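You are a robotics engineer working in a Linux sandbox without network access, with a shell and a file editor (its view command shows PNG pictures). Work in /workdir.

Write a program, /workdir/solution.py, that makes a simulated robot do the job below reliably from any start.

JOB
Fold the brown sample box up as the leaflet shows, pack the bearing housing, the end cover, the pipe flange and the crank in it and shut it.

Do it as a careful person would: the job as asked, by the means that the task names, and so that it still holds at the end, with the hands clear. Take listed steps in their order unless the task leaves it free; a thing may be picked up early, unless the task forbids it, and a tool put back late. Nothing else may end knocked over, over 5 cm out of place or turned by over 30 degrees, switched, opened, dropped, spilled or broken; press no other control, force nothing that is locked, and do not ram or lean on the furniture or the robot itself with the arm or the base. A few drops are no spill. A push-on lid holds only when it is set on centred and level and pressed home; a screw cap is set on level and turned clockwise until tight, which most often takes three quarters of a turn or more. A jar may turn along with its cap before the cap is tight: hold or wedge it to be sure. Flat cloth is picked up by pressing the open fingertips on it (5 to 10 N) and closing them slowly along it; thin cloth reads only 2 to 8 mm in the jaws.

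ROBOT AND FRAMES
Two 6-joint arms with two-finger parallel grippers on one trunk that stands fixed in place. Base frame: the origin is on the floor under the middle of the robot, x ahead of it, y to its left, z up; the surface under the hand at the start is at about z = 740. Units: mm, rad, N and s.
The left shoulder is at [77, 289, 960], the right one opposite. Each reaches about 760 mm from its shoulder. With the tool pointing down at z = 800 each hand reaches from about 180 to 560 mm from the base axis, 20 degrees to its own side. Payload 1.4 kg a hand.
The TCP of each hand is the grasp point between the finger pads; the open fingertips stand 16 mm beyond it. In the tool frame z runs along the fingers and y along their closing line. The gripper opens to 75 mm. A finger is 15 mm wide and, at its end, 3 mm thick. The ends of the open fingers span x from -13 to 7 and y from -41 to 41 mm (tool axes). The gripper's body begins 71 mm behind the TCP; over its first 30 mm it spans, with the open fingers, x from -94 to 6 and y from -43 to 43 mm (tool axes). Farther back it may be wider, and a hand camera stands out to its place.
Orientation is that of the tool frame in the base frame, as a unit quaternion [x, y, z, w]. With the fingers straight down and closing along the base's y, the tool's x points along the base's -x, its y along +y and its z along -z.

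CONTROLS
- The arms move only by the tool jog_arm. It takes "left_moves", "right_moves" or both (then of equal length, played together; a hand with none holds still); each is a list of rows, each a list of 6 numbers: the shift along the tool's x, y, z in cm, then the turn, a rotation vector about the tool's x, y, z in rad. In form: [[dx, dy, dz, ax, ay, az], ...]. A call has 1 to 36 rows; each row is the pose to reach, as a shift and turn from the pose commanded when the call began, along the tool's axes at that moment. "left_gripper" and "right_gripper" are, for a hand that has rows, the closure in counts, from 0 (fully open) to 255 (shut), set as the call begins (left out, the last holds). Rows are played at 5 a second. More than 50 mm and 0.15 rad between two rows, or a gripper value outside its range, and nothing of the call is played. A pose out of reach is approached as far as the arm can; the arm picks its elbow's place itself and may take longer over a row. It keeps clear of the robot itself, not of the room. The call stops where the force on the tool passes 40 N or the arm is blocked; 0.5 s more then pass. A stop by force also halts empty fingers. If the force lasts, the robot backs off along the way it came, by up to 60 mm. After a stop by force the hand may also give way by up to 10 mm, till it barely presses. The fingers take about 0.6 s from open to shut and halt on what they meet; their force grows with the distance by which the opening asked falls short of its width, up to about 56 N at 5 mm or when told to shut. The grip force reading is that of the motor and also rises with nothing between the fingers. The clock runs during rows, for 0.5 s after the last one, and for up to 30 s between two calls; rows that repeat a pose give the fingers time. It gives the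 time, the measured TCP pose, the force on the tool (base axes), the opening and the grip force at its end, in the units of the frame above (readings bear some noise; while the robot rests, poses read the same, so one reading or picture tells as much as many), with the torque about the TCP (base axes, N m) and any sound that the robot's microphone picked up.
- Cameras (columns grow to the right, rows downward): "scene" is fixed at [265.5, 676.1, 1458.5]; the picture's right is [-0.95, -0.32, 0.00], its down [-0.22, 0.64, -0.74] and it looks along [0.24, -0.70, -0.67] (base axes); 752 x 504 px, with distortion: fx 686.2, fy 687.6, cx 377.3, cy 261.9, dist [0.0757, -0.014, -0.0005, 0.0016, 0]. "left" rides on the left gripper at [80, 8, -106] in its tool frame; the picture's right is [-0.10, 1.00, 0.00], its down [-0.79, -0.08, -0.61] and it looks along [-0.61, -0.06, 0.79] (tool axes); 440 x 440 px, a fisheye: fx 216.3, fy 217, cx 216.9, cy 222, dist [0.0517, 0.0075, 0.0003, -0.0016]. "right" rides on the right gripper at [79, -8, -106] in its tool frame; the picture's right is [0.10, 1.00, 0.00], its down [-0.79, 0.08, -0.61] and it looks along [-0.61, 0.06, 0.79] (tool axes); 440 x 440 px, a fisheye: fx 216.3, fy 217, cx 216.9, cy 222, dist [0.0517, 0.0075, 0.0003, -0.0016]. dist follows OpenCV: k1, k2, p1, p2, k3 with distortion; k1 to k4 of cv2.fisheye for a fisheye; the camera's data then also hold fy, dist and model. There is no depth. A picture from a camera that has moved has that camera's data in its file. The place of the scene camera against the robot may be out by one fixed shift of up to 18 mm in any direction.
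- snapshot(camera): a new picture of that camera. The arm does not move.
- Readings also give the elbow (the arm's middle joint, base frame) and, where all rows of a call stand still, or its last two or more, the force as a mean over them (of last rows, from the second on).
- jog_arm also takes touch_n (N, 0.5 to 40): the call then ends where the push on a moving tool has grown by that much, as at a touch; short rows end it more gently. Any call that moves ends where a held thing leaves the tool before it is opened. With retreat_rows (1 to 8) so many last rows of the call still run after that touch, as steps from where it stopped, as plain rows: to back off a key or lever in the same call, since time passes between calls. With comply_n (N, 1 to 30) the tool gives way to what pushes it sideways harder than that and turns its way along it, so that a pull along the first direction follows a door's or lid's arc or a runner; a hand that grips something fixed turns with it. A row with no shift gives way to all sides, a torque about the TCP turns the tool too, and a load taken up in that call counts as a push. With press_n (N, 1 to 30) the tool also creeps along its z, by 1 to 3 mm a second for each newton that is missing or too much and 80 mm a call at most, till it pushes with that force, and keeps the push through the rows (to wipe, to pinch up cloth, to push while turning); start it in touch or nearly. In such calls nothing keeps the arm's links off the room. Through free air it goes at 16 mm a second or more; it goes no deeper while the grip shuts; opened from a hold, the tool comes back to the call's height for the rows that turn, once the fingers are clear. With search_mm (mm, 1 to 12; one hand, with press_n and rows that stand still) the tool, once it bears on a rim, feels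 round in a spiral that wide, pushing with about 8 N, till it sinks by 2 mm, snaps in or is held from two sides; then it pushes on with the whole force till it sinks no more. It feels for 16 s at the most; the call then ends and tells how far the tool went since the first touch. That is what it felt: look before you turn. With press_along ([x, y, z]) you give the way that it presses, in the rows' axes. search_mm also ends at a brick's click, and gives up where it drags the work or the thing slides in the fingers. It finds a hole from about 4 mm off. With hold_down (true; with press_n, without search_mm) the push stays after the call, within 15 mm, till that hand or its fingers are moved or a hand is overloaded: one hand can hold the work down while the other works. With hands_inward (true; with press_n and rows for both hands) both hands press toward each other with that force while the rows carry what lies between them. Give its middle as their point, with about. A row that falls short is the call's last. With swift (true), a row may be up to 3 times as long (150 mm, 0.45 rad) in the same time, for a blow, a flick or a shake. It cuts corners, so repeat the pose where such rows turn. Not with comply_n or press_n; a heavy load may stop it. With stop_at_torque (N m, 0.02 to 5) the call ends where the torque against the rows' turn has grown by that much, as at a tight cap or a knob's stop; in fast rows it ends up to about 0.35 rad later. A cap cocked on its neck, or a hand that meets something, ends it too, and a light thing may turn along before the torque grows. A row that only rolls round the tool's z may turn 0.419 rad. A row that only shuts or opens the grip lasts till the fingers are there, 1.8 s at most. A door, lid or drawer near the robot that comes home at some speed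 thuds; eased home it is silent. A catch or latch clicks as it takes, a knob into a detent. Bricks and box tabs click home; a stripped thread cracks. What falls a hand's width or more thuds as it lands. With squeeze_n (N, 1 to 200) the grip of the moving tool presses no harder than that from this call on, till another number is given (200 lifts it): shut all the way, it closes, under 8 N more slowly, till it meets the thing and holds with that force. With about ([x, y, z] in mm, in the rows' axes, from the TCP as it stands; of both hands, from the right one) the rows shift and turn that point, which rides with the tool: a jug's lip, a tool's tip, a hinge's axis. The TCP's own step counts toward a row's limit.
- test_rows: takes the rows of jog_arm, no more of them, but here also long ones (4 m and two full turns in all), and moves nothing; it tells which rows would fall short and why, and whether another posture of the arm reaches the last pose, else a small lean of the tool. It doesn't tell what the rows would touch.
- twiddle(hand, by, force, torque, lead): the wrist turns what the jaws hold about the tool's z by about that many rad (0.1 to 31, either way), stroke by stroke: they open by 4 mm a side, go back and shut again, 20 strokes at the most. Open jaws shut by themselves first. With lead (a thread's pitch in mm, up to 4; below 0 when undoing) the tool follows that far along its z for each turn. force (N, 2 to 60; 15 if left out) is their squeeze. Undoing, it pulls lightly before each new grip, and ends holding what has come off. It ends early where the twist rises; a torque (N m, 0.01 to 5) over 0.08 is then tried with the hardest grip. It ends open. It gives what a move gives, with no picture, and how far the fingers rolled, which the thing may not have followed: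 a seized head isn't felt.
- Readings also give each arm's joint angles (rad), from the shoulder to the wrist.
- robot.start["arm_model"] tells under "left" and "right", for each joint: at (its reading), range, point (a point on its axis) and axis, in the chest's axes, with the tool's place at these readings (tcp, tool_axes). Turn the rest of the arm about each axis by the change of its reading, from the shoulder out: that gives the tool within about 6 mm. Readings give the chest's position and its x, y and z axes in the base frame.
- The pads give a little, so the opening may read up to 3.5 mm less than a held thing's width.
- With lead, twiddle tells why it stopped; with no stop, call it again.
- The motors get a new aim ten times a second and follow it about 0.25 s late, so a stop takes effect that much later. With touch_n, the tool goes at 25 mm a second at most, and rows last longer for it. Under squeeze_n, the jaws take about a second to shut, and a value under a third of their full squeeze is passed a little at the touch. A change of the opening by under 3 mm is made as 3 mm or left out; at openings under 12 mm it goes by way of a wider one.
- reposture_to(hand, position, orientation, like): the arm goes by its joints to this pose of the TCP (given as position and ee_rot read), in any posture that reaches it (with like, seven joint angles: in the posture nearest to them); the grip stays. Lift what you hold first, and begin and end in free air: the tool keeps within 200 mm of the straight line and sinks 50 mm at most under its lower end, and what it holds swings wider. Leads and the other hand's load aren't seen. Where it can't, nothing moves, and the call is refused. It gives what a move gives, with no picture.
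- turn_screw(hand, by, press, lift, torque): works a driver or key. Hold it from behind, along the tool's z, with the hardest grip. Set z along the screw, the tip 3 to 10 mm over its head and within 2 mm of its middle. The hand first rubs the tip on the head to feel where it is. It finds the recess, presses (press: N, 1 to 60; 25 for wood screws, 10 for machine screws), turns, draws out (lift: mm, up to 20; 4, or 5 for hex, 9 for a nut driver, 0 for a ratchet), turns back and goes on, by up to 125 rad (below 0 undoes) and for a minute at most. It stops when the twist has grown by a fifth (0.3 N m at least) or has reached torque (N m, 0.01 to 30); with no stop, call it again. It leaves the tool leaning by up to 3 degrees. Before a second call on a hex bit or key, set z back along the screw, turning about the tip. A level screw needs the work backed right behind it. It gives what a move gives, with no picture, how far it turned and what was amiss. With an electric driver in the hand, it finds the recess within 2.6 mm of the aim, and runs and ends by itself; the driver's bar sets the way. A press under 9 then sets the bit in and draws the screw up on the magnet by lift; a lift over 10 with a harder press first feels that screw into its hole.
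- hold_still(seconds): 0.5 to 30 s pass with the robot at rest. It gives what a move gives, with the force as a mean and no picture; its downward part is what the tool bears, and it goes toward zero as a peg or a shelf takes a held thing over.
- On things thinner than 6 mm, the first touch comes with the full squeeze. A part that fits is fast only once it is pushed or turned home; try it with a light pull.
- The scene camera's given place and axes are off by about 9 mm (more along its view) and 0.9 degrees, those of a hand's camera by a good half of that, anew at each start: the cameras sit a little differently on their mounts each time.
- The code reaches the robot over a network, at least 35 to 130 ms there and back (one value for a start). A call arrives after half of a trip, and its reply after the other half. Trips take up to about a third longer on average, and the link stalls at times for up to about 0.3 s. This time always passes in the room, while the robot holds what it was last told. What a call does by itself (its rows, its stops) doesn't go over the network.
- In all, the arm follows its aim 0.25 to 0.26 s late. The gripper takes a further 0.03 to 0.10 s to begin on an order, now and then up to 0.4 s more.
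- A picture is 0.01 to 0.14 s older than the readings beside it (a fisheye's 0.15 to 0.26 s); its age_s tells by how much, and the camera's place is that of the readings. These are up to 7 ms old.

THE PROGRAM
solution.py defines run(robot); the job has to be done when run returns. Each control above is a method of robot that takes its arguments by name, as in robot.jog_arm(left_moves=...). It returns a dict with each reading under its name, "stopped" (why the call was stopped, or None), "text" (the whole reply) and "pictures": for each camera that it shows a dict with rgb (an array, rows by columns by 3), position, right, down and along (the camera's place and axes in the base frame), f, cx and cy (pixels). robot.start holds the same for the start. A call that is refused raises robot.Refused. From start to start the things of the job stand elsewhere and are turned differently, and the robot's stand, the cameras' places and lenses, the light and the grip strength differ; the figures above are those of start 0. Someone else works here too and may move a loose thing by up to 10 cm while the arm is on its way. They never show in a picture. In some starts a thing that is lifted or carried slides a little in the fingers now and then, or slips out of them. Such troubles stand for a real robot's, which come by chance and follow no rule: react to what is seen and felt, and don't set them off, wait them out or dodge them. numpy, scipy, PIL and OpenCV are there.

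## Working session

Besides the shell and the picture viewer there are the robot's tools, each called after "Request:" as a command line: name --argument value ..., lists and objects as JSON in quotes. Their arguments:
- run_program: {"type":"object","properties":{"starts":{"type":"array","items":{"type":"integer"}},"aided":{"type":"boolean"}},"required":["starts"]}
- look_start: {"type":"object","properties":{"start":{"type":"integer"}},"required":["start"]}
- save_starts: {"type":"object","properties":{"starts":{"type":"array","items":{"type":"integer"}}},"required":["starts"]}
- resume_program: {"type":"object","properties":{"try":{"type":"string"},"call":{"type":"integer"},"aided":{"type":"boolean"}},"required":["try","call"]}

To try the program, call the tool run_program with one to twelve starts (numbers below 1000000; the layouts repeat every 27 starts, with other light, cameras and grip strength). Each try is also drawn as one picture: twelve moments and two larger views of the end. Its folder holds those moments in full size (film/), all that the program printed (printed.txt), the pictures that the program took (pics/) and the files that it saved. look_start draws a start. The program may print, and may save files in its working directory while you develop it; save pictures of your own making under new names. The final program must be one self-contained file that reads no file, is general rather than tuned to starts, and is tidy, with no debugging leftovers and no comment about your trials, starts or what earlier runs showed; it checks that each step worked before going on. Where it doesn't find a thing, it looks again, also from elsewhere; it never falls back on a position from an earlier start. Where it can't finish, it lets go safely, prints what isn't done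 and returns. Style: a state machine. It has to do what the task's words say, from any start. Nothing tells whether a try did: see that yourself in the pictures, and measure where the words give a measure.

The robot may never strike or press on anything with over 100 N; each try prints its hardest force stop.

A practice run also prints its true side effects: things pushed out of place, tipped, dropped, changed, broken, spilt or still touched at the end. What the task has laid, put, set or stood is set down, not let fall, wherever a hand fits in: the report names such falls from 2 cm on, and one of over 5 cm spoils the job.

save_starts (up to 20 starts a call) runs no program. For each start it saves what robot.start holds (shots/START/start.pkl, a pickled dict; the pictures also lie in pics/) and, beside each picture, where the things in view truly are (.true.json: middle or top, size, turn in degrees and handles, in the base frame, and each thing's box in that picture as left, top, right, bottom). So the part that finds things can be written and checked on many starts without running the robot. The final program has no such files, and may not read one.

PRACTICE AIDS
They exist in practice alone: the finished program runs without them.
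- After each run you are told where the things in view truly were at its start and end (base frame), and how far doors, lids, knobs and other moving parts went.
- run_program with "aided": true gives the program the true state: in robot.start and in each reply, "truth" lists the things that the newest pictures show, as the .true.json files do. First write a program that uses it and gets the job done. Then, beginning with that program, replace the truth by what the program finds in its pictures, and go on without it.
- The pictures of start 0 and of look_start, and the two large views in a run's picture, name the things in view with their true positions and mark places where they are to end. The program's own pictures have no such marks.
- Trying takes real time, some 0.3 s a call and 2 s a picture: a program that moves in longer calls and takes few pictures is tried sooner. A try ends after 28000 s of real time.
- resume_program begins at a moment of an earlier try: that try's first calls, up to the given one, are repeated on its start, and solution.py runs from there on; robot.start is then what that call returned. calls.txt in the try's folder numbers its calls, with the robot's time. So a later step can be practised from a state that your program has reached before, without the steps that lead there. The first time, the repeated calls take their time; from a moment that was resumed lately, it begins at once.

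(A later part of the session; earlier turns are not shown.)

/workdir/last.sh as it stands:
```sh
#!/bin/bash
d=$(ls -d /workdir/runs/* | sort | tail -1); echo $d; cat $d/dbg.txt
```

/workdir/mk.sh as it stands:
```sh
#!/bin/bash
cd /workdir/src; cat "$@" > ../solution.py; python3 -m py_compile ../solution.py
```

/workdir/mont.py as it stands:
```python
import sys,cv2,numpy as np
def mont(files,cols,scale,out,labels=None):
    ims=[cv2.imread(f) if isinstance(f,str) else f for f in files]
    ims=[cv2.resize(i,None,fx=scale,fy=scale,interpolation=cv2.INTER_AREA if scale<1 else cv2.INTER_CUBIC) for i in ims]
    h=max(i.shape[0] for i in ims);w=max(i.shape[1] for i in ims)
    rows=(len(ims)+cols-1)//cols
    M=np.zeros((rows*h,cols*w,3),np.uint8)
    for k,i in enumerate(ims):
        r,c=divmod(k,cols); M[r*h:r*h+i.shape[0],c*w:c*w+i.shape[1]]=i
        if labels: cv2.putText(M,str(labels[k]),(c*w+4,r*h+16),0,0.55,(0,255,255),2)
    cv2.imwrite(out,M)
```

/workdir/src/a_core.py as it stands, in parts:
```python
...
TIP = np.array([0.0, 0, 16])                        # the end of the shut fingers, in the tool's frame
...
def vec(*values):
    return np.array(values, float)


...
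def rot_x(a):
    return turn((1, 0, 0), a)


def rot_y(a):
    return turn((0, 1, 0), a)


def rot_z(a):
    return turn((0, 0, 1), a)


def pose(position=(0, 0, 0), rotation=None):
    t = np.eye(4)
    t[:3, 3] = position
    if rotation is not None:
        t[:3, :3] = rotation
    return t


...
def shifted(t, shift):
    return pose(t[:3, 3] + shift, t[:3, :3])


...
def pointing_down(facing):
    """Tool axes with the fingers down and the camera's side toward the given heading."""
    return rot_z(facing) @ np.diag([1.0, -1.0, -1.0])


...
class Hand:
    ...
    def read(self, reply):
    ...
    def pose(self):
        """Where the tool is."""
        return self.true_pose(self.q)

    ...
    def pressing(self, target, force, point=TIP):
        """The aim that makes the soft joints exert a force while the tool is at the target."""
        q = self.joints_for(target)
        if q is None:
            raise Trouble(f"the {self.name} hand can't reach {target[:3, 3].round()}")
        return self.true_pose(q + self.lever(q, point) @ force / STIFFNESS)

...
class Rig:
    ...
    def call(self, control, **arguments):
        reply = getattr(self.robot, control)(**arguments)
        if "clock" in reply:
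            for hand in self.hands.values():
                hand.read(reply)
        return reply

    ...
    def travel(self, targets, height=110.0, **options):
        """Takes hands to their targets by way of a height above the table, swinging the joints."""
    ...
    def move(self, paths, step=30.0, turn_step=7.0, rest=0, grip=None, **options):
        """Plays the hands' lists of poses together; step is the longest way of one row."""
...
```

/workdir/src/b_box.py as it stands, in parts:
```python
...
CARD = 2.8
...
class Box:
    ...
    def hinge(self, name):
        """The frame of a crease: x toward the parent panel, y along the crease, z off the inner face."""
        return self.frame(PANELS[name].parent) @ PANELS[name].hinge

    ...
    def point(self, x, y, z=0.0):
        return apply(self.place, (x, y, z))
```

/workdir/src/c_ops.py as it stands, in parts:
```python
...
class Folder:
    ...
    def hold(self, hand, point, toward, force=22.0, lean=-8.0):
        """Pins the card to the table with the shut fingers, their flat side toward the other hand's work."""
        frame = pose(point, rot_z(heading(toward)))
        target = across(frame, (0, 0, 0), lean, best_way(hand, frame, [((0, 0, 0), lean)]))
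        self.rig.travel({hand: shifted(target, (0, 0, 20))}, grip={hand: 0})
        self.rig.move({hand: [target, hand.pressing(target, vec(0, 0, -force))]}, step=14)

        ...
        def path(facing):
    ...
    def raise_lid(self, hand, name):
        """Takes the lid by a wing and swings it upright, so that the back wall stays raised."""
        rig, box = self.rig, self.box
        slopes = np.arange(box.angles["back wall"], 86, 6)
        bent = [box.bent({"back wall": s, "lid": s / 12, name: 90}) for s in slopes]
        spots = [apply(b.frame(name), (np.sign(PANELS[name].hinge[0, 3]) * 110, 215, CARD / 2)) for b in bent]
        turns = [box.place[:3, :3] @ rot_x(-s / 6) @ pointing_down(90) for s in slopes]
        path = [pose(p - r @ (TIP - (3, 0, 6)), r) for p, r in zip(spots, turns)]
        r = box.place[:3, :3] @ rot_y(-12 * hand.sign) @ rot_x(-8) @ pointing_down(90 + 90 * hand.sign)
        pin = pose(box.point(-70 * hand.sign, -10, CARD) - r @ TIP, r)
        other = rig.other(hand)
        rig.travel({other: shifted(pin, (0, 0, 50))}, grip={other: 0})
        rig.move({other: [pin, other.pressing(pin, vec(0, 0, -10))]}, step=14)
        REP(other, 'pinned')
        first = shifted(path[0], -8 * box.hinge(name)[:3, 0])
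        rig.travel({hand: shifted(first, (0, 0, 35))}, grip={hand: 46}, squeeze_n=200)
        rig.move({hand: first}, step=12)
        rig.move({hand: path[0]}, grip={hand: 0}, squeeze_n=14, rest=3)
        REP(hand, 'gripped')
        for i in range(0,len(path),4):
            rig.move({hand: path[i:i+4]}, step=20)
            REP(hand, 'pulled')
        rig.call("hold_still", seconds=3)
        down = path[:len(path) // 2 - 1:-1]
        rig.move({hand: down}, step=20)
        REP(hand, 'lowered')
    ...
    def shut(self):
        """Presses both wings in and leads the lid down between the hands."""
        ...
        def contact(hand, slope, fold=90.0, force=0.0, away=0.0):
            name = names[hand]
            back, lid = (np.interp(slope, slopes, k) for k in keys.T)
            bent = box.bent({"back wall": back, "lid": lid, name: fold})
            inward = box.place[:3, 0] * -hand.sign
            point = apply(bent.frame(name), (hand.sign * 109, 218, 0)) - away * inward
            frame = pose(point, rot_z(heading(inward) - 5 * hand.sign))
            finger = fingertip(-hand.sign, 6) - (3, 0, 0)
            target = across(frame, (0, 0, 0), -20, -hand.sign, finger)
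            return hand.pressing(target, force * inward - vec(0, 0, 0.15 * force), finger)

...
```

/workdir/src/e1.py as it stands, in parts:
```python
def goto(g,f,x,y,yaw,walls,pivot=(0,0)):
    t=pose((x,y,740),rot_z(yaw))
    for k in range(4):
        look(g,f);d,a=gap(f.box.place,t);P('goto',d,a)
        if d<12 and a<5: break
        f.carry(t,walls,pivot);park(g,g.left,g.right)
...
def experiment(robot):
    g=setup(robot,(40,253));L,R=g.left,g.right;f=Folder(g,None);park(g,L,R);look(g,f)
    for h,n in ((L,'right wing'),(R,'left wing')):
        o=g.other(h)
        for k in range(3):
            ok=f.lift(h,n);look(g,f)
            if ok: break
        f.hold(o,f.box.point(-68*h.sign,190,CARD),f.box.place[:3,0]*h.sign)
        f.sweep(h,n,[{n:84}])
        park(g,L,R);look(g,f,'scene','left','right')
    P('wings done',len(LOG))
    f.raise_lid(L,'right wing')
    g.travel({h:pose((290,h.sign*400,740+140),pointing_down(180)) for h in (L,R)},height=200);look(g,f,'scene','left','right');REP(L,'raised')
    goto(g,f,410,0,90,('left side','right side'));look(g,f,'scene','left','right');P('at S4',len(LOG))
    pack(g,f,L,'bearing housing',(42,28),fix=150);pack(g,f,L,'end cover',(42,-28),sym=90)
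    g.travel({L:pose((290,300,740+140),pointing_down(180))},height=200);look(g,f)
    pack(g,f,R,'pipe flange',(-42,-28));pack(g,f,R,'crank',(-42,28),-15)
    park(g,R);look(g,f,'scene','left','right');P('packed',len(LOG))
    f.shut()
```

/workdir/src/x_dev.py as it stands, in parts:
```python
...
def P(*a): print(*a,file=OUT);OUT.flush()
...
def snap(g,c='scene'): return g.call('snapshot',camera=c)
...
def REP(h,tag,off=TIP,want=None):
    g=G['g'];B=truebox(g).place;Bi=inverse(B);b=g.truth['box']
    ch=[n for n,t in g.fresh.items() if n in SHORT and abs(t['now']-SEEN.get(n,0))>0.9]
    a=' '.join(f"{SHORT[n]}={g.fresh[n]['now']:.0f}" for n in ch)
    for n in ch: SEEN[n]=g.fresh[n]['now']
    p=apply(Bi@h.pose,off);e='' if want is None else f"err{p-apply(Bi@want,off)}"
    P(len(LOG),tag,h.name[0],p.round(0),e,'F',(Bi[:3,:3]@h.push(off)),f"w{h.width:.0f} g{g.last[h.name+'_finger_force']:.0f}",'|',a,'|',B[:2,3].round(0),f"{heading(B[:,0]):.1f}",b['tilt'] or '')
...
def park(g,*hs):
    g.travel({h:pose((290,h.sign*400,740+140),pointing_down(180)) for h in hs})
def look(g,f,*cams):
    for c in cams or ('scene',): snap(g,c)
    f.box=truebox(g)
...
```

```bash
cd /workdir; ./last.sh | cut -c1-160
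```

```text
/workdir/runs/050_start3
260 pinched l [104. 197.  -2.]  F [  2.1  -0.2 -20.4] w41 g12 | FL=102 RB=79 RS=90 LB=88 LS=90 I=97 T=82 | [533. -12.] 84.2 
262 rolled l [ 87. 198.   3.]  F [  2.   -0.6 -15.5] w9 g0 | RW=5 | [534. -11.] 84.0 
264 lifted l [107. 199.  40.]  F [-0.3 -0.3  1.3] w50 g0 |  | [534. -11.] 83.8 
270 pinched l [105. 197.  -2.]  F [  2.1  -0.  -20.3] w40 g15 |  | [534.  -9.] 83.8 
272 rolled l [ 90. 198.   3.]  F [  1.8  -0.6 -15.5] w10 g0 | RW=18 | [535.  -8.] 83.7 
274 lifted l [108. 198.  42.]  F [-0.2 -0.1  0.6] w50 g0 |  | [535.  -9.] 83.7 
280 pinched l [104. 198.  -1.]  F [  1.9   0.  -20.6] w37 g14 |  | [535.  -7.] 83.6 
282 rolled l [103. 199.   7.]  F [  0.9  -0.5 -16.3] w26 g15 | RW=56 | [536. -10.] 84.3 
284 lifted l [115. 197.  41.]  F [-0.2 -0.4  0.6] w49 g0 | RW=28 | [536. -10.] 84.7 
295 peak [84.] l [ 95. 197.  23.]  F [-7.3 -0.1  1.8] w25 g3 | RW=74 LF=90 | [536. -10.] 84.7 
296 swept l [114. 199.  52.]  F [ 0.5 -0.2  1.3] w25 g0 | RW=41 | [536. -10.] 84.7 
305 pinched r [-107.  197.   -1.]  F [ -1.6  -0.2 -21.5] w39 g11 | LW=1 | [535. -13.] 84.7 
307 rolled r [-87. 197.   5.]  F [ -2.   -0.7 -16.6] w9 g0 | LW=6 | [535. -14.] 85.3 
309 lifted r [-107.  197.   39.]  F [ 0.1 -0.   1.6] w50 g0 |  | [535. -14.] 85.3 
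315 pinched r [-106.  198.   -1.]  F [ -1.9  -0.2 -20.9] w41 g10 |  | [535. -16.] 85.3 
317 rolled r [-95. 196.   5.]  F [ -1.7  -0.6 -16.5] w10 g0 | LW=20 | [537. -15.] 84.7 
319 lifted r [-112.  197.   40.]  F [ 0.1 -0.2  1.6] w50 g0 |  | [537. -15.] 84.7 
325 pinched r [-103.  197.   -1.]  F [ -1.8  -0.3 -21.2] w40 g11 |  | [537. -16.] 85.0 
327 rolled r [-102.  198.    9.]  F [ -1.4  -0.5 -17.6] w26 g9 | LW=58 | [539. -14.] 84.0 
329 lifted r [-112.  198.   39.]  F [-0.3 -0.1  2.3] w48 g0 | LW=31 | [539. -14.] 84.0 
339 peak [81.7] r [-97. 196.  22.]  F [5.9 0.2 2.8] w25 g4 | LW=71 | [539. -14.] 83.8 
340 swept r [-115.  197.   49.]  F [-1.8  0.   3.2] w24 g0 | LW=40 | [539. -14.] 83.8 
wings done 344
346 pinned r [-68.  -7.   2.]  F [ -0.   -0.3 -10.2] w0 g40 | F=89 | [538. -13.] 83.5 
349 gripped l [102. 217.  12.]  F [-0.9 -0.   0.5] w28 g1 |  | [537. -14.] 84.5 
350 pulled l [100. 200.  55.]  F [-0.3 -0.   1. ] w4 g0 |  | [536. -14.] 84.9 
351 pulled l [ 97. 162. 106.]  F [ 0.1 -0.1 -0.4] w0 g27 |  | [536. -14.] 84.9 
352 pulled l [ 94. 106. 133.]  F [ 0.2 -0.3 -0.8] w0 g28 |  | [536. -14.] 84.9 
353 pulled l [ 93.  59. 135.]  F [ 0.1 -0.2 -0.8] w0 g28 |  | [536. -14.] 84.9 
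355 lowered l [100. 161. 103.]  F [-0.4  0.   0.5] w0 g27 |  | [536. -14.] 84.9 
357 released l [109. 159. 146.]  F [-0.2  0.   1.4] w36 g0 |  | [532. -17.] 84.0 
361 raised l [390. 283. 127.]  F [ 0.   0.2 -2.6] w36 g0 |  | [532. -17.] 84.0 
goto 123.19817767842768 5.958703018038716
carry right 13
366 carried r [-96.  31.  28.]  F [ 0.   0.4 -0.9] w2 g22 |  | [415.  -0.] 89.7 
368 released r [-97.  36.  52.]  F [-0.2  0.   1.8] w26 g0 |  | [415.  -0.] 89.7 
goto 5.3858918932758 0.28798177363766375
at S4 373
375 down l [186. 155.  11.]  F [ 0.2  0.  -0.9] w60 g0 |  | [415.  -0.] 89.7 
bearing housing w 30.8 30.8 [ 0.3 -0.1  4.5] [ 0.1 -0.6 -1.6]
378 up l [188. 158.  66.]  F [-0.1 -0.3  4.5] w31 g25 |  | [415.  -0.] 89.7 
379 over l [44. 27. 70.]  F [-0.2  0.4 -1.2] w31 g25 |  | [415.  -0.] 89.7 
380 set l [43. 28. 12.]  F [-0.1  0.3 -1.1] w31 g24 |  | [415.  -0.] 89.7 
384 down l [279. -18.  13.]  F [-0.4 -0.1 -1.6] w60 g0 |  | [415.  -0.] 89.7 
end cover w 31.6 31.6 [-0.   0.2  1.5] [-0.5  0.1 -1.9]
387 up l [279. -13.  67.]  F [0.2 0.  1.5] w32 g22 |  | [415.  -0.] 89.7 
389 over l [ 43. -29.  70.]  F [ 0.  -0.1 -0.5] w32 g22 |  | [415.  -0.] 89.7 
390 set l [ 42. -28.  14.]  F [ 0.1 -0.6 -1.8] w32 g22 |  | [415.  -0.] 89.7 
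396 down r [-292.  -47.   13.]  F [-0.2  0.1 -1.1] w60 g0 |  | [415.  -0.] 89.7 
pipe flange w 25.2 25.2 [-0.2 -0.   2.2] [-0.1  0.  -1.6]
399 up r [-293.  -45.   65.]  F [-0.   0.2  2.2] w25 g25 |  | [415.  -0.] 89.7 
400 over r [-42. -29.  67.]  F [0.1 0.1 0.4] w25 g26 |  | [415.  -0.] 89.7 
401 set r [-40. -29.  14.]  F [ 0.5 -0.2 -1.4] w25 g25 |  | [415.  -0.] 89.7 
405 down r [-245.  103.   11.]  F [-0.1  0.1 -0.9] w60 g0 |  | [415.  -0.] 89.7 
crank w 24.5 24.5 [0.1 0.1 2.7] [-0.2 -0.1 -1.9]
408 up r [-246.  107.   67.]  F [ 0.1 -0.1  2.7] w24 g23 |  | [415.  -0.] 89.7 
409 over r [-56.  28.  68.]  F [-0.1  0.   0.2] w24 g22 |  | [415.  -0.] 89.7 
410 set r [-55.  26.  13.]  F [ 0.4 -0.1 -1.5] w24 g22 |  | [415.  -0.] 89.7 
packed 416
418 pinched l [ 90. 220.  22.]  F [-9.4  0.7 -7.4] w0 g40 | RW=99 LW=51 | [416.   1.] 88.9 
418 pinched r [-110.  220.   17.]  F [10.7  1.1 -5.6] w0 g40 |  | [416.   1.] 88.9 
420 slope 21 l [ 90. 211.  63.]  F [-4.5 -0.6  2.8] w0 g40 | LW=85 RW=96 L=6 B=8 | [418.   1.] 89.1 2
420 slope 21 r [-95. 208.  62.]  F [ 3.3 -0.6  4.7] w0 g40 |  | [418.   1.] 89.1 2
422 slope 42 l [ 90. 199. 105.]  F [-5.4 -0.6  0.6] w0 g40 | LW=88 | [435.   1.] 89.1 10
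422 slope 42 r [-95. 195. 102.]  F [ 4.3 -0.3  3.1] w0 g40 |  | [435.   1.] 89.1 10
424 slope 62 l [ 91. 189. 132.]  F [-5.2 -0.5  0.3] w0 g40 | LW=94 | [467.  -0.] 89.5 16
424 slope 62 r [-92. 186. 129.]  F [ 4.6 -0.1  2.4] w0 g39 |  | [467.  -0.] 89.5 16
426 slope 83 l [ 90. 185. 142.]  F [-5.1 -0.4  0.2] w0 g40 | LW=96 | [511.  -1.] 89.4 19
426 slope 83 r [-92. 182. 138.]  F [4.4 0.1 2.5] w0 g40 |  | [511.  -1.] 89.4 19
428 slope 104 l [ 91. 188. 134.]  F [-5.  -0.2  0.6] w0 g40 | LW=98 | [560.  -3.] 89.2 17
428 slope 104 r [-91. 184. 132.]  F [4.9 0.2 1.5] w0 g40 |  | [560.  -3.] 89.2 17
430 slope 124 l [ 91. 196. 114.]  F [-5.3 -0.2  0.1] w0 g40 | LW=100 | [598.  -5.] 88.6 13
430 slope 124 r [-90. 192. 112.]  F [4.9 0.2 1.5] w0 g40 |  | [598.  -5.] 88.6 13
432 slope 145 l [ 91. 205.  84.]  F [-5.5 -0.6 -0.1] w0 g40 | LW=104 RW=98 | [628.  -7.] 88.3 7
432 slope 145 r [-88. 201.  83.]  F [4.9 0.2 1.4] w0 g40 |  | [628.  -7.] 88.3 7
434 slope 166 l [ 90. 212.  49.]  F [-5.7 -1.  -0.4] w0 g39 | LW=109 L=7 B=6 | [644.  -8.] 88.2 
434 slope 166 r [-86. 209.  49.]  F [ 4.8 -0.3  0.8] w0 g40 |  | [644.  -8.] 88.2 
436 let go r [-110.  204.  103.]  F [-0.4 -0.   2.2] w0 g40 | LW=61 RW=56 L=0 B=0 | [644.  -8.] 88.6 
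```

```bash
cd /workdir; python3 - <<'E'
s=open('src/c_ops.py').read()
s=s.replace("turns = [box.place[:3, :3] @ rot_x(-s / 6) @ pointing_down(90) for s in slopes]","turns = [box.place[:3, :3] @ rot_y(hand.sign * max(16 - s / 4, 0)) @ rot_x(-s / 6) @ pointing_down(90) for s in slopes]")
s=s.replace('"lid": s / 12, name: 90}) for s in slopes]','"lid": s / 8, name: min(74 + s / 4, 90)}) for s in slopes]')
s=s.replace("first = shifted(path[0], -8 * box.hinge(name)[:3, 0])","first = shifted(path[0], -5 * box.hinge(name)[:3, 0])")
s=s.replace("grip={hand: 46}, squeeze_n=200)\n        rig.move({hand: first}","grip={hand: 40}, squeeze_n=200)\n        rig.move({hand: first}")
s=s.replace("rig.move({hand: path[0]}, grip={hand: 0}, squeeze_n=14, rest=3)","rig.move({hand: path[0]}, grip={hand: 0}, squeeze_n=22, rest=4)")
s=s.replace("force * inward - vec(0, 0, 0.15 * force)","force * inward - vec(0, 0, force and np.interp(slope, (70, 90, 130, 160), (-1, 3, 3, 2)))")
s=s.replace("90, 7)","90, 6.5)")
open('src/c_ops.py','w').write(s)
s=open('src/e1.py').read()
s=s.replace("(40,253)","(50,344)").replace("park(g,L,R);look(g,f)\n    for h,n","look(g,f)\n    for h,n").replace("{n:84}","{n:104}")
i=s.index("        for k in range(3):");j=s.index("        f.hold(o,f.box.point(-68")
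s=s[:i]+s[j:]
s+='''    end=pose(f.box.point(30,-40,42)-pointing_down(170)@TIP,pointing_down(170))
    g.move({R:shifted(R.aim,(0,-100,0))});snap(g);REP(L,'free')
    g.travel({L:shifted(end,(0,0,50))},height=140)
    for F in (1,5,12):
        g.move({L:L.pressing(end,vec(0,0,-F))},step=8,rest=2);snap(g);REP(L,f'press {F}')
    g.call('hold_still',seconds=5)
    g.move({L:shifted(end,(0,0,60))},step=8);snap(g);REP(L,'off')
    g.travel({L:pose((250,200,740+140),pointing_down(180))},height=160);g.call('hold_still',seconds=15);look(g,f,'scene','left','right');REP(L,'end')
'''
s=s.replace("f.shut()","f.shut();look(g,f)")
open('src/e1.py','w').write(s)
E
./mk.sh a_core.py b_box.py c_ops.py x_dev.py e1.py; python3 -c "
from st1 import *
print((rot_z(90)@rot_y(16)@pointing_down(90))[:,2])"
```

```text
[-0.   -0.28 -0.96]
```

Request:
resume_program --try "050_start3" --call 344 --aided true

```text
start 3: the program ran to its end; ended at 814 s after 124 calls; force stops 0; side effects: none; picture: runs/051_start3/film.png
truly, at the start (base frame, mm): brown sample box middle [411.0, -25.0, 741.0], turned -83.0 degrees; bearing housing middle [277.0, 190.0, 751.0], turned -87.0 degrees; brown sample box inside top [413.0, -25.0, 743.0], turned -83.0 degrees; end cover middle [433.0, 278.0, 751.0], turned 3.0 degrees; pipe flange middle [459.0, -294.0, 752.0], turned -11.0 degrees; crank middle [296.0, -242.0, 751.0], turned 163.0 degrees; brown sample box right front ear middle [330.0, -153.0, 741.0], turned to 0.0 degrees (shut 90.0, open 0.0); brown sample box wall top middle [293.0, -40.0, 741.0], turned to 0.0 degrees (shut 90.0, open 0.0); brown sample box inner wall middle [271.0, -43.0, 741.0], turned to 0.0 degrees (shut 90.0, open 0.0); brown sample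 box front wall middle [316.0, -38.0, 741.0], turned to -0.0 degrees (shut 90.0, open 0.0); brown sample box right side middle [426.0, -140.0, 741.0], turned to 0.0 degrees (shut 90.0, open 0.0); brown sample box left front ear middle [299.0, 77.0, 741.0], turned to 0.0 degrees (shut 90.0, open 0.0); brown sample box left side middle [396.0, 90.0, 741.0], turned to 0.0 degrees (shut 90.0, open 0.0); brown sample box right back ear middle [521.0, -127.0, 741.0], turned to 0.0 degrees (shut 90.0, open 0.0); brown sample box back wall middle [507.0, -12.0, 741.0], turned to -0.0 degrees (shut 90.0, open 0.0); brown sample box left back ear middle [491.0, 102.0, 741.0], turned to 0.0 degrees (shut 90.0, open 0.0)
truly, at the end (base frame, mm): brown sample box middle [650.0, -6.0, 741.0], turned 88.0 degrees; bearing housing middle [622.0, 38.0, 754.0], turned -55.0 degrees; brown sample box inside top [648.0, -6.0, 743.0], turned 88.0 degrees; end cover middle [678.0, 35.0, 754.0], turned -92.0 degrees; pipe flange middle [676.0, -50.0, 755.0], turned -92.0 degrees; crank middle [620.0, -45.0, 754.0], turned 88.0 degrees; brown sample box right lid wing middle [466.0, 99.0, 768.0], turned to 56.1 degrees (shut 90.0, open 0.0); brown sample box lid flap middle [399.0, 1.0, 781.0], turned to 102.1 degrees (shut 90.0, open 0.0); brown sample box left lid wing middle [461.0, -100.0, 768.0], turned to 62.2 degrees (shut 90.0, open 0.0); brown sample box lid middle [464.0, -1.0, 755.0], turned to 4.9 degrees (shut 90.0, open 0.0); brown sample box right back ear middle [575.0, 71.0, 761.0], turned to 79.2 degrees (shut 90.0, open 0.0); brown sample box back wall middle [554.0, -3.0, 743.0], turned to 4.0 degrees (shut 90.0, open 0.0); brown sample box left back ear middle [574.0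, -78.0, 761.0], turned to 88.0 degrees (shut 90.0, open 0.0); brown sample box right side middle [653.0, 91.0, 761.0], turned to 89.4 degrees (shut 90.0, open 0.0); brown sample box left side middle [647.0, -102.0, 761.0], turned to 90.2 degrees (shut 90.0, open 0.0); brown sample box wall top middle [724.0, -8.0, 781.0], turned to 82.0 degrees (shut 90.0, open 0.0)
truly, parts that move: brown sample box right front ear turns from 90 (shut) to 0 (open) degrees: 0 at the start, 0 to 0 on the way, 0 at the end; brown sample box wall top turns from 90 (shut) to 0 (open) degrees: 0 at the start, 0 to 82 on the way, 82 at the end; brown sample box inner wall turns from 90 (shut) to 0 (open) degrees: 0 at the start, 0 to 96.9 on the way, 96.8 at the end; brown sample box front wall turns from 90 (shut) to 0 (open) degrees: -0 at the start, -0 to 89.3 on the way, 89.3 at the end; brown sample box right side turns from 90 (shut) to 0 (open) degrees: 0 at the start, 0 to 90 on the way, 89.4 at the end; brown sample box left front ear turns from 90 (shut) to 0 (open) degrees: 0 at the start, 0 to 0 on the way, 0 at the end; brown sample box left side turns from 90 (shut) to 0 (open) degrees: 0 at the start, 0 to 90.3 on the way, 90.2 at the end; brown sample box right back ear turns from 90 (shut) to 0 (open) degrees: 0 at the start, 0 to 79.3 on the way, 79.2 at the end
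```

```bash
cd /workdir; ./last.sh | cut -c1-160 | grep -v -E " (down|up|over) | w [0-9]"
```

```text
/workdir/runs/051_start3
355 peak [100.9] l [ 90. 197.  20.]  F [-8.3  0.3 -0.7] w25 g3 | RW=91 LW=40 FL=102 LB=88 RB=79 LS=90 RS=90 I=97 | [538. -13.] 83.6 
356 swept l [111. 198.  55.]  F [ 0.4 -0.2  1.3] w24 g0 | RW=51 | [538. -13.] 83.6 
369 peak [102.4] r [-88. 195.  22.]  F [ 6.5  0.3 -0.6] w24 g3 | LW=96 | [536. -14.] 83.8 
370 swept r [-109.  198.   56.]  F [-1.3  0.1  2.4] w24 g0 | LW=55 | [536. -14.] 83.8 
wings done 374
376 pinned r [-72.  -7.   1.]  F [  0.2  -0.2 -10. ] w0 g40 | T=82 F=89 | [535. -13.] 83.7 
379 gripped l [100. 218.  12.]  F [-0.6  0.1 -0.4] w12 g0 | RW=56 | [535. -13.] 84.0 
380 pulled l [ 94. 217.  51.]  F [ 1.9 -1.2  3.7] w3 g22 | RW=67 L=-2 B=2 | [536. -15.] 83.3 11
381 pulled l [ 80. 211.  99.]  F [ 0.5 -3.6  2. ] w3 g23 | RW=65 L=0 B=9 | [545. -13.] 78.2 20
382 pulled l [ 68. 198. 128.]  F [-0.6 -6.5 -0.8] w3 g22 | RW=69 L=9 B=14 | [560. -11.] 71.7 23
383 pulled l [ 70. 177. 132.]  F [-1.1 -7.7 -3.2] w3 g24 | RW=74 L=19 B=20 | [573. -15.] 67.8 16
385 lowered l [ 80. 190. 104.]  F [-1.7  1.   0.9] w2 g22 | L=14 B=15 | [558. -19.] 75.8 10
387 released l [ 81. 192. 147.]  F [-0.2  0.2  1.8] w35 g0 | RW=51 B=4 L=4 | [549. -21.] 74.7 
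391 raised l [337. 360. 128.]  F [ 0.3  0.3 -3.5] w35 g0 |  | [549. -21.] 74.6 
goto 140.73741490650812 15.418348974774378
carry right 13
396 carried r [-96.  33.  27.]  F [ 0.   0.4 -0.8] w2 g22 |  | [420.   1.] 89.5 1
398 released r [-100.   38.   52.]  F [ 0.1 -0.1  1.3] w26 g0 |  | [420.   1.] 89.5 
goto 9.960304364181802 0.5749929949180336
at S4 403
410 set l [42. 28. 13.]  F [-0.2  0.2 -1.5] w31 g23 |  | [420.   1.] 89.5 
419 set l [ 43. -29.  14.]  F [-0.  -0.5 -1.5] w32 g22 |  | [420.   1.] 89.5 
430 set r [-42. -29.  14.]  F [ 0.4 -0.  -1.5] w25 g25 |  | [420.   1.] 89.5 
439 set r [-56.  27.  13.]  F [ 0.7 -0.2 -1.8] w24 g23 |  | [420.   1.] 89.5 
packed 445
447 pinched l [ 91. 215.  38.]  F [-5.7  0.2 -0.9] w0 g40 | RW=94 LW=101 | [420.   2.] 89.7 
447 pinched r [-90. 218.  36.]  F [ 4.4 -0.5  3.6] w0 g40 |  | [420.   2.] 89.7 
449 slope 28 l [ 90. 198.  80.]  F [-4.6 -0.2  1.9] w0 g40 | RW=97 LW=103 L=11 B=14 | [421.   2.] 89.2 2
449 slope 28 r [-89. 200.  80.]  F [ 2.5 -0.9  5.6] w0 g40 |  | [421.   2.] 89.2 2
451 slope 48 l [ 90. 184. 115.]  F [-4.9 -0.   1.2] w0 g40 | L=12 B=15 | [438.  -0.] 88.6 8
451 slope 48 r [-89. 185. 116.]  F [ 4.  -0.6  2.5] w0 g40 |  | [438.  -0.] 88.6 8
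453 slope 68 l [ 90. 175. 137.]  F [-4.7 -0.1  1.2] w0 g40 |  | [469.  -3.] 87.9 13
453 slope 68 r [-90. 174. 139.]  F [ 4.8 -0.7  1.2] w0 g41 |  | [469.  -3.] 87.9 13
455 slope 87 l [ 90. 175. 137.]  F [-4.1 -0.2  1.1] w0 g40 | RW=95 LW=102 | [515.  -5.] 87.3 13
455 slope 87 r [-90. 173. 138.]  F [ 3.4 -0.5  1.5] w0 g40 |  | [515.  -5.] 87.3 13
457 slope 107 l [ 91. 179. 125.]  F [-4.3 -0.1  0.8] w0 g40 |  | [561.  -6.] 87.3 10
457 slope 107 r [-90. 178. 127.]  F [ 3.8 -0.5  1. ] w0 g39 |  | [561.  -6.] 87.3 10
459 slope 127 l [ 91. 187. 103.]  F [-4.  -0.2  1.4] w0 g39 | L=14 | [596.  -8.] 87.3 5
459 slope 127 r [-89. 187. 105.]  F [ 3.8 -0.4  1. ] w0 g40 |  | [596.  -8.] 87.3 5
461 slope 146 l [ 92. 198.  76.]  F [-4.7 -0.3  0.6] w0 g40 | LW=103 B=14 | [627.  -8.] 87.4 
461 slope 146 r [-87. 198.  78.]  F [ 4.1 -0.6  1. ] w0 g40 |  | [627.  -8.] 87.4 
463 slope 166 l [ 92. 213.  47.]  F [-4.8 -0.4 -0.3] w0 g40 | LW=111 L=7 B=5 | [651.  -6.] 88.7 
463 slope 166 r [-84. 214.  48.]  F [ 4.3 -0.6 -0.2] w0 g40 |  | [651.  -6.] 88.7 
465 let go r [-111.  206.  102.]  F [-0.5 -0.1  2.3] w0 g40 | LW=62 RW=56 L=5 | [650.  -6.] 88.3 
468 free l [113. 210. 103.]  F [ 0.3 -0.1  1.9] w0 g40 |  | [650.  -6.] 88.3 
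Traceback (most recent call last):
  File "solution.py", line 786, in run
    try: experiment(robot)
         ~~~~~~~~~~^^^^^^^
  File "solution.py", line 832, in experiment
    g.travel({L:shifted(end,(0,0,50))},height=140)
    ~~~~~~~~^^^^^^^^^^^^^^^^^^^^^^^^^^^^^^^^^^^^^^
  File "solution.py", line 293, in travel
    raise Trouble(f"the {hand.name} hand can't get to {target[:3, 3].round()}")
<run_path>.Trouble: the left hand can't get to [691.  23. 848.]
```

```bash
cd /workdir; python3 - <<'E'
s=open('src/c_ops.py').read()
s=s.replace("rot_y(-12 * hand.sign) @ rot_x(-8)","rot_y(-18 * hand.sign) @ rot_x(-4)")
s=s.replace("box.point(-70 * hand.sign, -10, CARD)","box.point(-45 * hand.sign, -20, CARD)")
s=s.replace("other.pressing(pin, vec(0, 0, -10))","other.pressing(pin, vec(0, 0, -22))")
s=s.replace("grip={hand: 0}, squeeze_n=22, rest=4)","grip={hand: 0}, squeeze_n=22, rest=4)\n        rig.move({hand: path[0]}, squeeze_n=7, rest=2)")
s=s.replace('"lid": s / 8, name','"lid": s / 5, name')
open('src/c_ops.py','w').write(s)
s=open('src/e1.py').read()
s=s.replace("(50,344)","(51,374)")
i=s.index("    for h,n in ((L,'right wing')");j=s.index("    P('wings done'")
s=s[:i]+s[j:]
s=s.replace("REP(L,'raised')","REP(L,'raised')\n    if f.box.angles['back wall']<25: return")
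open('src/e1.py','w').write(s)
E
./mk.sh a_core.py b_box.py c_ops.py x_dev.py e1.py
```

```text
(no output)
```

Request:
resume_program --try "051_start3" --call 374 --aided true

```text
start 3: the program ran to its end; ended at 859 s after 112 calls; force stops 0; side effects: none; picture: runs/052_start3/film.png
truly, at the start (base frame, mm): brown sample box middle [411.0, -25.0, 741.0], turned -83.0 degrees; bearing housing middle [277.0, 190.0, 751.0], turned -87.0 degrees; brown sample box inside top [413.0, -25.0, 743.0], turned -83.0 degrees; end cover middle [433.0, 278.0, 751.0], turned 3.0 degrees; pipe flange middle [459.0, -294.0, 752.0], turned -11.0 degrees; crank middle [296.0, -242.0, 751.0], turned 163.0 degrees; brown sample box right front ear middle [330.0, -153.0, 741.0], turned to 0.0 degrees (shut 90.0, open 0.0); brown sample box wall top middle [293.0, -40.0, 741.0], turned to 0.0 degrees (shut 90.0, open 0.0); brown sample box inner wall middle [271.0, -43.0, 741.0], turned to 0.0 degrees (shut 90.0, open 0.0); brown sample box front wall middle [316.0, -38.0, 741.0], turned to -0.0 degrees (shut 90.0, open 0.0); brown sample box right side middle [426.0, -140.0, 741.0], turned to 0.0 degrees (shut 90.0, open 0.0); brown sample box left front ear middle [299.0, 77.0, 741.0], turned to 0.0 degrees (shut 90.0, open 0.0); brown sample box left side middle [396.0, 90.0, 741.0], turned to 0.0 degrees (shut 90.0, open 0.0); brown sample box right back ear middle [521.0, -127.0, 741.0], turned to 0.0 degrees (shut 90.0, open 0.0); brown sample box back wall middle [507.0, -12.0, 741.0], turned to -0.0 degrees (shut 90.0, open 0.0); brown sample box left back ear middle [491.0, 102.0, 741.0], turned to 0.0 degrees (shut 90.0, open 0.0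)
truly, at the end (base frame, mm): brown sample box inside top [401.0, -1.0, 743.0], turned 90.0 degrees; brown sample box left side middle [403.0, -98.0, 761.0], turned to 90.0 degrees (shut 90.0, open 0.0); brown sample box left lid wing middle [400.0, -94.0, 762.0], turned to 87.2 degrees (shut 90.0, open 0.0); brown sample box right lid wing middle [400.0, 91.0, 762.0], turned to 87.1 degrees (shut 90.0, open 0.0); brown sample box right side middle [403.0, 95.0, 761.0], turned to 89.4 degrees (shut 90.0, open 0.0); brown sample box wall top middle [477.0, -1.0, 781.0], turned to 82.0 degrees (shut 90.0, open 0.0); brown sample box lid middle [398.0, -1.0, 777.0], turned to 92.5 degrees (shut 90.0, open 0.0); brown sample box inner wall middle [473.0, -1.0, 762.0], turned to 96.8 degrees (shut 90.0, open 0.0); brown sample box front wall middle [480.0, -1.0, 761.0], turned to 89.3 degrees (shut 90.0, open 0.0); brown sample box back wall middle [327.0, -1.0, 761.0], turned to 90.5 degrees (shut 90.0, open 0.0); leaflet middle [817.0, 37.0, 873.0], turned -90.0 degrees
truly, parts that move: brown sample box right front ear turns from 90 (shut) to 0 (open) degrees: 0 at the start, 0 to 0 on the way, 0 at the end; brown sample box wall top turns from 90 (shut) to 0 (open) degrees: 0 at the start, 0 to 82 on the way, 82 at the end; brown sample box inner wall turns from 90 (shut) to 0 (open) degrees: 0 at the start, 0 to 96.9 on the way, 96.8 at the end; brown sample box front wall turns from 90 (shut) to 0 (open) degrees: -0 at the start, -0 to 89.3 on the way, 89.3 at the end; brown sample box right side turns from 90 (shut) to 0 (open) degrees: 0 at the start, 0 to 90 on the way, 89.4 at the end; brown sample box left front ear turns from 90 (shut) to 0 (open) degrees: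 0 at the start, 0 to 0 on the way, 0 at the end; brown sample box left side turns from 90 (shut) to 0 (open) degrees: 0 at the start, 0 to 90.3 on the way, 90 at the end; brown sample box right back ear turns from 90 (shut) to 0 (open) degrees: 0 at the start, 0 to 90.1 on the way, 89.8 at the end
```

```bash
cd /workdir; ./last.sh | cut -c1-160 | grep -v -E " (down|up|over) | w [0-9]"
```

```text
/workdir/runs/052_start3
wings done 375
377 pinned r [-49. -15.  -0.]  F [  0.4  -0.3 -22.1] w0 g40 | LS=90 I=97 F=89 T=82 LB=88 RS=90 RB=79 LW=55 | [535. -13.] 83.7 
381 gripped l [ 97. 217.  13.]  F [ 0.1  0.1 -0.4] w3 g8 | RW=74 FL=102 | [535. -13.] 84.0 
382 pulled l [ 95. 206.  52.]  F [ 1.6 -0.1  4.1] w4 g5 | RW=78 L=4 B=12 | [535. -13.] 83.7 
383 pulled l [ 95. 167. 102.]  F [ 0.6 -0.4  2.8] w4 g7 | RW=82 L=8 B=34 RB=82 | [536. -13.] 83.3 
384 pulled l [ 95. 113. 131.]  F [ 0.1 -1.7 -0.4] w3 g4 | RW=88 B=58 RB=86 | [536. -13.] 83.3 
385 pulled l [ 97.  79. 135.]  F [-0.1 -4.5 -4.2] w4 g8 | RW=84 FL=110 B=72 RB=88 | [536. -13.] 83.3 
387 lowered l [ 95. 155. 109.]  F [-0.8  0.4 -0.1] w4 g7 | RW=82 FL=103 L=4 B=40 RB=83 | [536. -13.] 83.3 
389 released l [104. 153. 150.]  F [-0.  -0.1  1.6] w36 g0 | RW=51 B=30 L=-1 RS=88 | [525. -19.] 81.2 
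393 raised l [379. 293. 125.]  F [ 0.1  0.4 -1. ] w36 g0 | RB=81 | [525. -19.] 81.2 
goto 116.53062771813757 8.841391846651838
carry right 13
398 carried r [-96.  32.  26.]  F [-0.1  0.4 -0.2] w2 g23 |  | [418.  -0.] 89.3 1
400 released r [-98.  38.  50.]  F [-0.  -0.   2.2] w26 g0 |  | [418.  -0.] 89.3 
goto 7.876868273269466 0.6700918874298307
at S4 405
412 set l [43. 26. 12.]  F [-0.3  0.2 -1.3] w31 g23 |  | [418.  -0.] 89.3 
422 set l [ 42. -28.  13.]  F [-0.  -0.6 -1.7] w32 g23 |  | [418.  -0.] 89.3 
433 set r [-43. -28.  14.]  F [ 0.4  0.1 -1.7] w25 g22 |  | [418.  -0.] 89.3 
442 set r [-55.  29.  12.]  F [ 0.2 -0.  -1. ] w24 g23 |  | [418.  -0.] 89.3 
packed 448
450 pinched l [ 90. 193.  89.]  F [-6.   0.2 -1.3] w0 g39 | RW=94 LW=98 | [418.  -0.] 89.1 
450 pinched r [-91. 193.  86.]  F [ 4.9 -0.1  1.4] w0 g40 |  | [418.  -0.] 89.1 
452 slope 46 l [ 90. 166. 116.]  F [-5.  -0.2  1.5] w0 g39 | RW=97 L=1 RB=84 B=44 | [417.  -0.] 88.9 
452 slope 46 r [-91. 166. 115.]  F [ 4.4 -0.4  3. ] w0 g40 |  | [417.  -0.] 88.9 
454 slope 63 l [ 91. 133. 136.]  F [-5.2 -0.4  0.6] w0 g39 | L=4 RB=86 B=57 | [417.  -0.] 89.1 
454 slope 63 r [-91. 133. 136.]  F [ 4.8 -0.5  1.3] w0 g40 |  | [417.  -0.] 89.1 
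456 slope 80 l [ 92.  98. 144.]  F [-5.2 -0.9 -1.3] w0 g39 | L=9 RB=87 B=67 | [418.  -0.] 89.1 
456 slope 80 r [-91.  97. 144.]  F [ 4.9 -0.9 -0.3] w0 g40 |  | [418.  -0.] 89.1 
458 slope 98 l [ 91.  57. 138.]  F [-4.8 -0.4 -1.7] w0 g39 | RW=96 LW=97 L=12 RB=88 LB=89 B=81 | [418.  -0.] 88.8 
458 slope 98 r [-91.  55. 136.]  F [ 4.3 -0.3 -0.3] w0 g40 |  | [418.  -0.] 88.8 
460 slope 115 l [ 90.  25. 124.]  F [-4.8 -0.1 -1.6] w0 g39 | L=16 RB=90 LB=90 B=91 | [418.   0.] 88.7 
460 slope 115 r [-90.  24. 124.]  F [ 4.4  0.1 -0.7] w0 g40 |  | [418.   0.] 88.7 
462 slope 132 l [ 89.   4. 103.]  F [-4.6 -0.2 -1.4] w0 g39 | RW=98 LW=98 L=32 | [418.   0.] 88.8 
462 slope 132 r [-90.   2. 102.]  F [ 4.3  0.2 -0.4] w0 g40 |  | [418.   0.] 88.8 
464 slope 149 l [ 89. -13.  79.]  F [-5.1 -0.2 -1.8] w0 g39 | L=46 | [418.   0.] 88.8 
464 slope 149 r [-89. -14.  78.]  F [ 4.2  0.4 -0.8] w0 g40 |  | [418.   0.] 88.8 
466 slope 166 l [ 88. -27.  51.]  F [-5.3  0.2 -2.3] w0 g38 | RW=93 LW=92 L=60 | [416.   0.] 88.5 
466 slope 166 r [-89. -29.  50.]  F [ 4.9  0.6 -1.7] w0 g40 |  | [416.   0.] 88.5 
468 let go r [-110.  -24.  101.]  F [-1.  -0.1  2.4] w0 g40 | RW=85 LW=87 | [416.  -0.] 88.8 
471 free l [111. -23. 104.]  F [ 0.6 -0.1  1.2] w0 g40 |  | [416.  -0.] 88.8 
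474 press 1 l [ 33. -58.  48.]  F [-0.6  0.6 -2.7] w0 g39 | L=87 RW=87 | [403.  -1.] 90.1 
476 press 5 l [ 33. -58.  39.]  F [-0.3  1.  -4. ] w0 g38 | L=90 | [403.  -1.] 90.1 
478 press 12 l [ 33. -59.  33.]  F [-0.1  0.8 -9.1] w0 g39 | FL=104 L=92 RS=89 | [403.  -1.] 90.1 
481 off l [ 31. -55. 103.]  F [-0.1  0.4 -0.2] w0 g39 | FL=103 | [403.  -1.] 90.0 
486 end l [201. 152. 126.]  F [-0.3  0.1 -2.3] w0 g38 |  | [403.  -1.] 90.0 
```

```bash
cd /workdir
cp src/c_ops.py src/c_ops_r52.txt; cp src/e1.py src/e1_r52.txt; ls runs/052_start3/pics runs/030_start3/pics runs/004_start3/pics | grep png | tr '\n' ' '; python3 -c "
from mont import *
import glob
a=sorted(glob.glob('runs/052_start3/pics/*left.png'));b=sorted(glob.glob('runs/052_start3/pics/*right.png'));c=sorted(glob.glob('runs/004_start3/pics/*left.png'))
mont([a[-1],b[-1],b[-2],c[1],c[2],c[3]],3,1.0,'v/a.png')"
```

```text
000_left.png 000_right.png 000_scene.png 004_left.png 005_scene.png 007_left.png 009_left.png 012_left.png 013_scene.png 015_left.png 017_left.png 020_left.png 021_scene.png 023_left.png 025_left.png 028_left.png 029_scene.png 031_left.png 033_left.png 036_left.png 037_scene.png 039_left.png 060_right.png 061_scene.png 063_right.png 065_right.png 068_right.png 069_scene.png 071_right.png 074_right.png 076_right.png 077_scene.png 079_right.png 081_right.png 084_right.png 085_scene.png 087_right.png 089_right.png 092_right.png 093_scene.png 095_right.png 196_right.png 208_right.png 209_scene.png 433_right.png 434_scene.png 451_scene.png 452_left.png 453_right.png 454_scene.png 462_scene.png 463_scene.png 464_left.png 465_right.png 487_scene.png 508_scene.png 509_left.png 510_right.png 514_scene.png 516_scene.png 518_scene.png 520_scene.png 522_scene.png 524_scene.png 526_scene.png 528_scene.png 530_scene.png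 531_scene.png 533_scene.png 536_scene.png 538_scene.png 540_scene.png 543_scene.png 546_scene.png 547_left.png 548_right.png 
```

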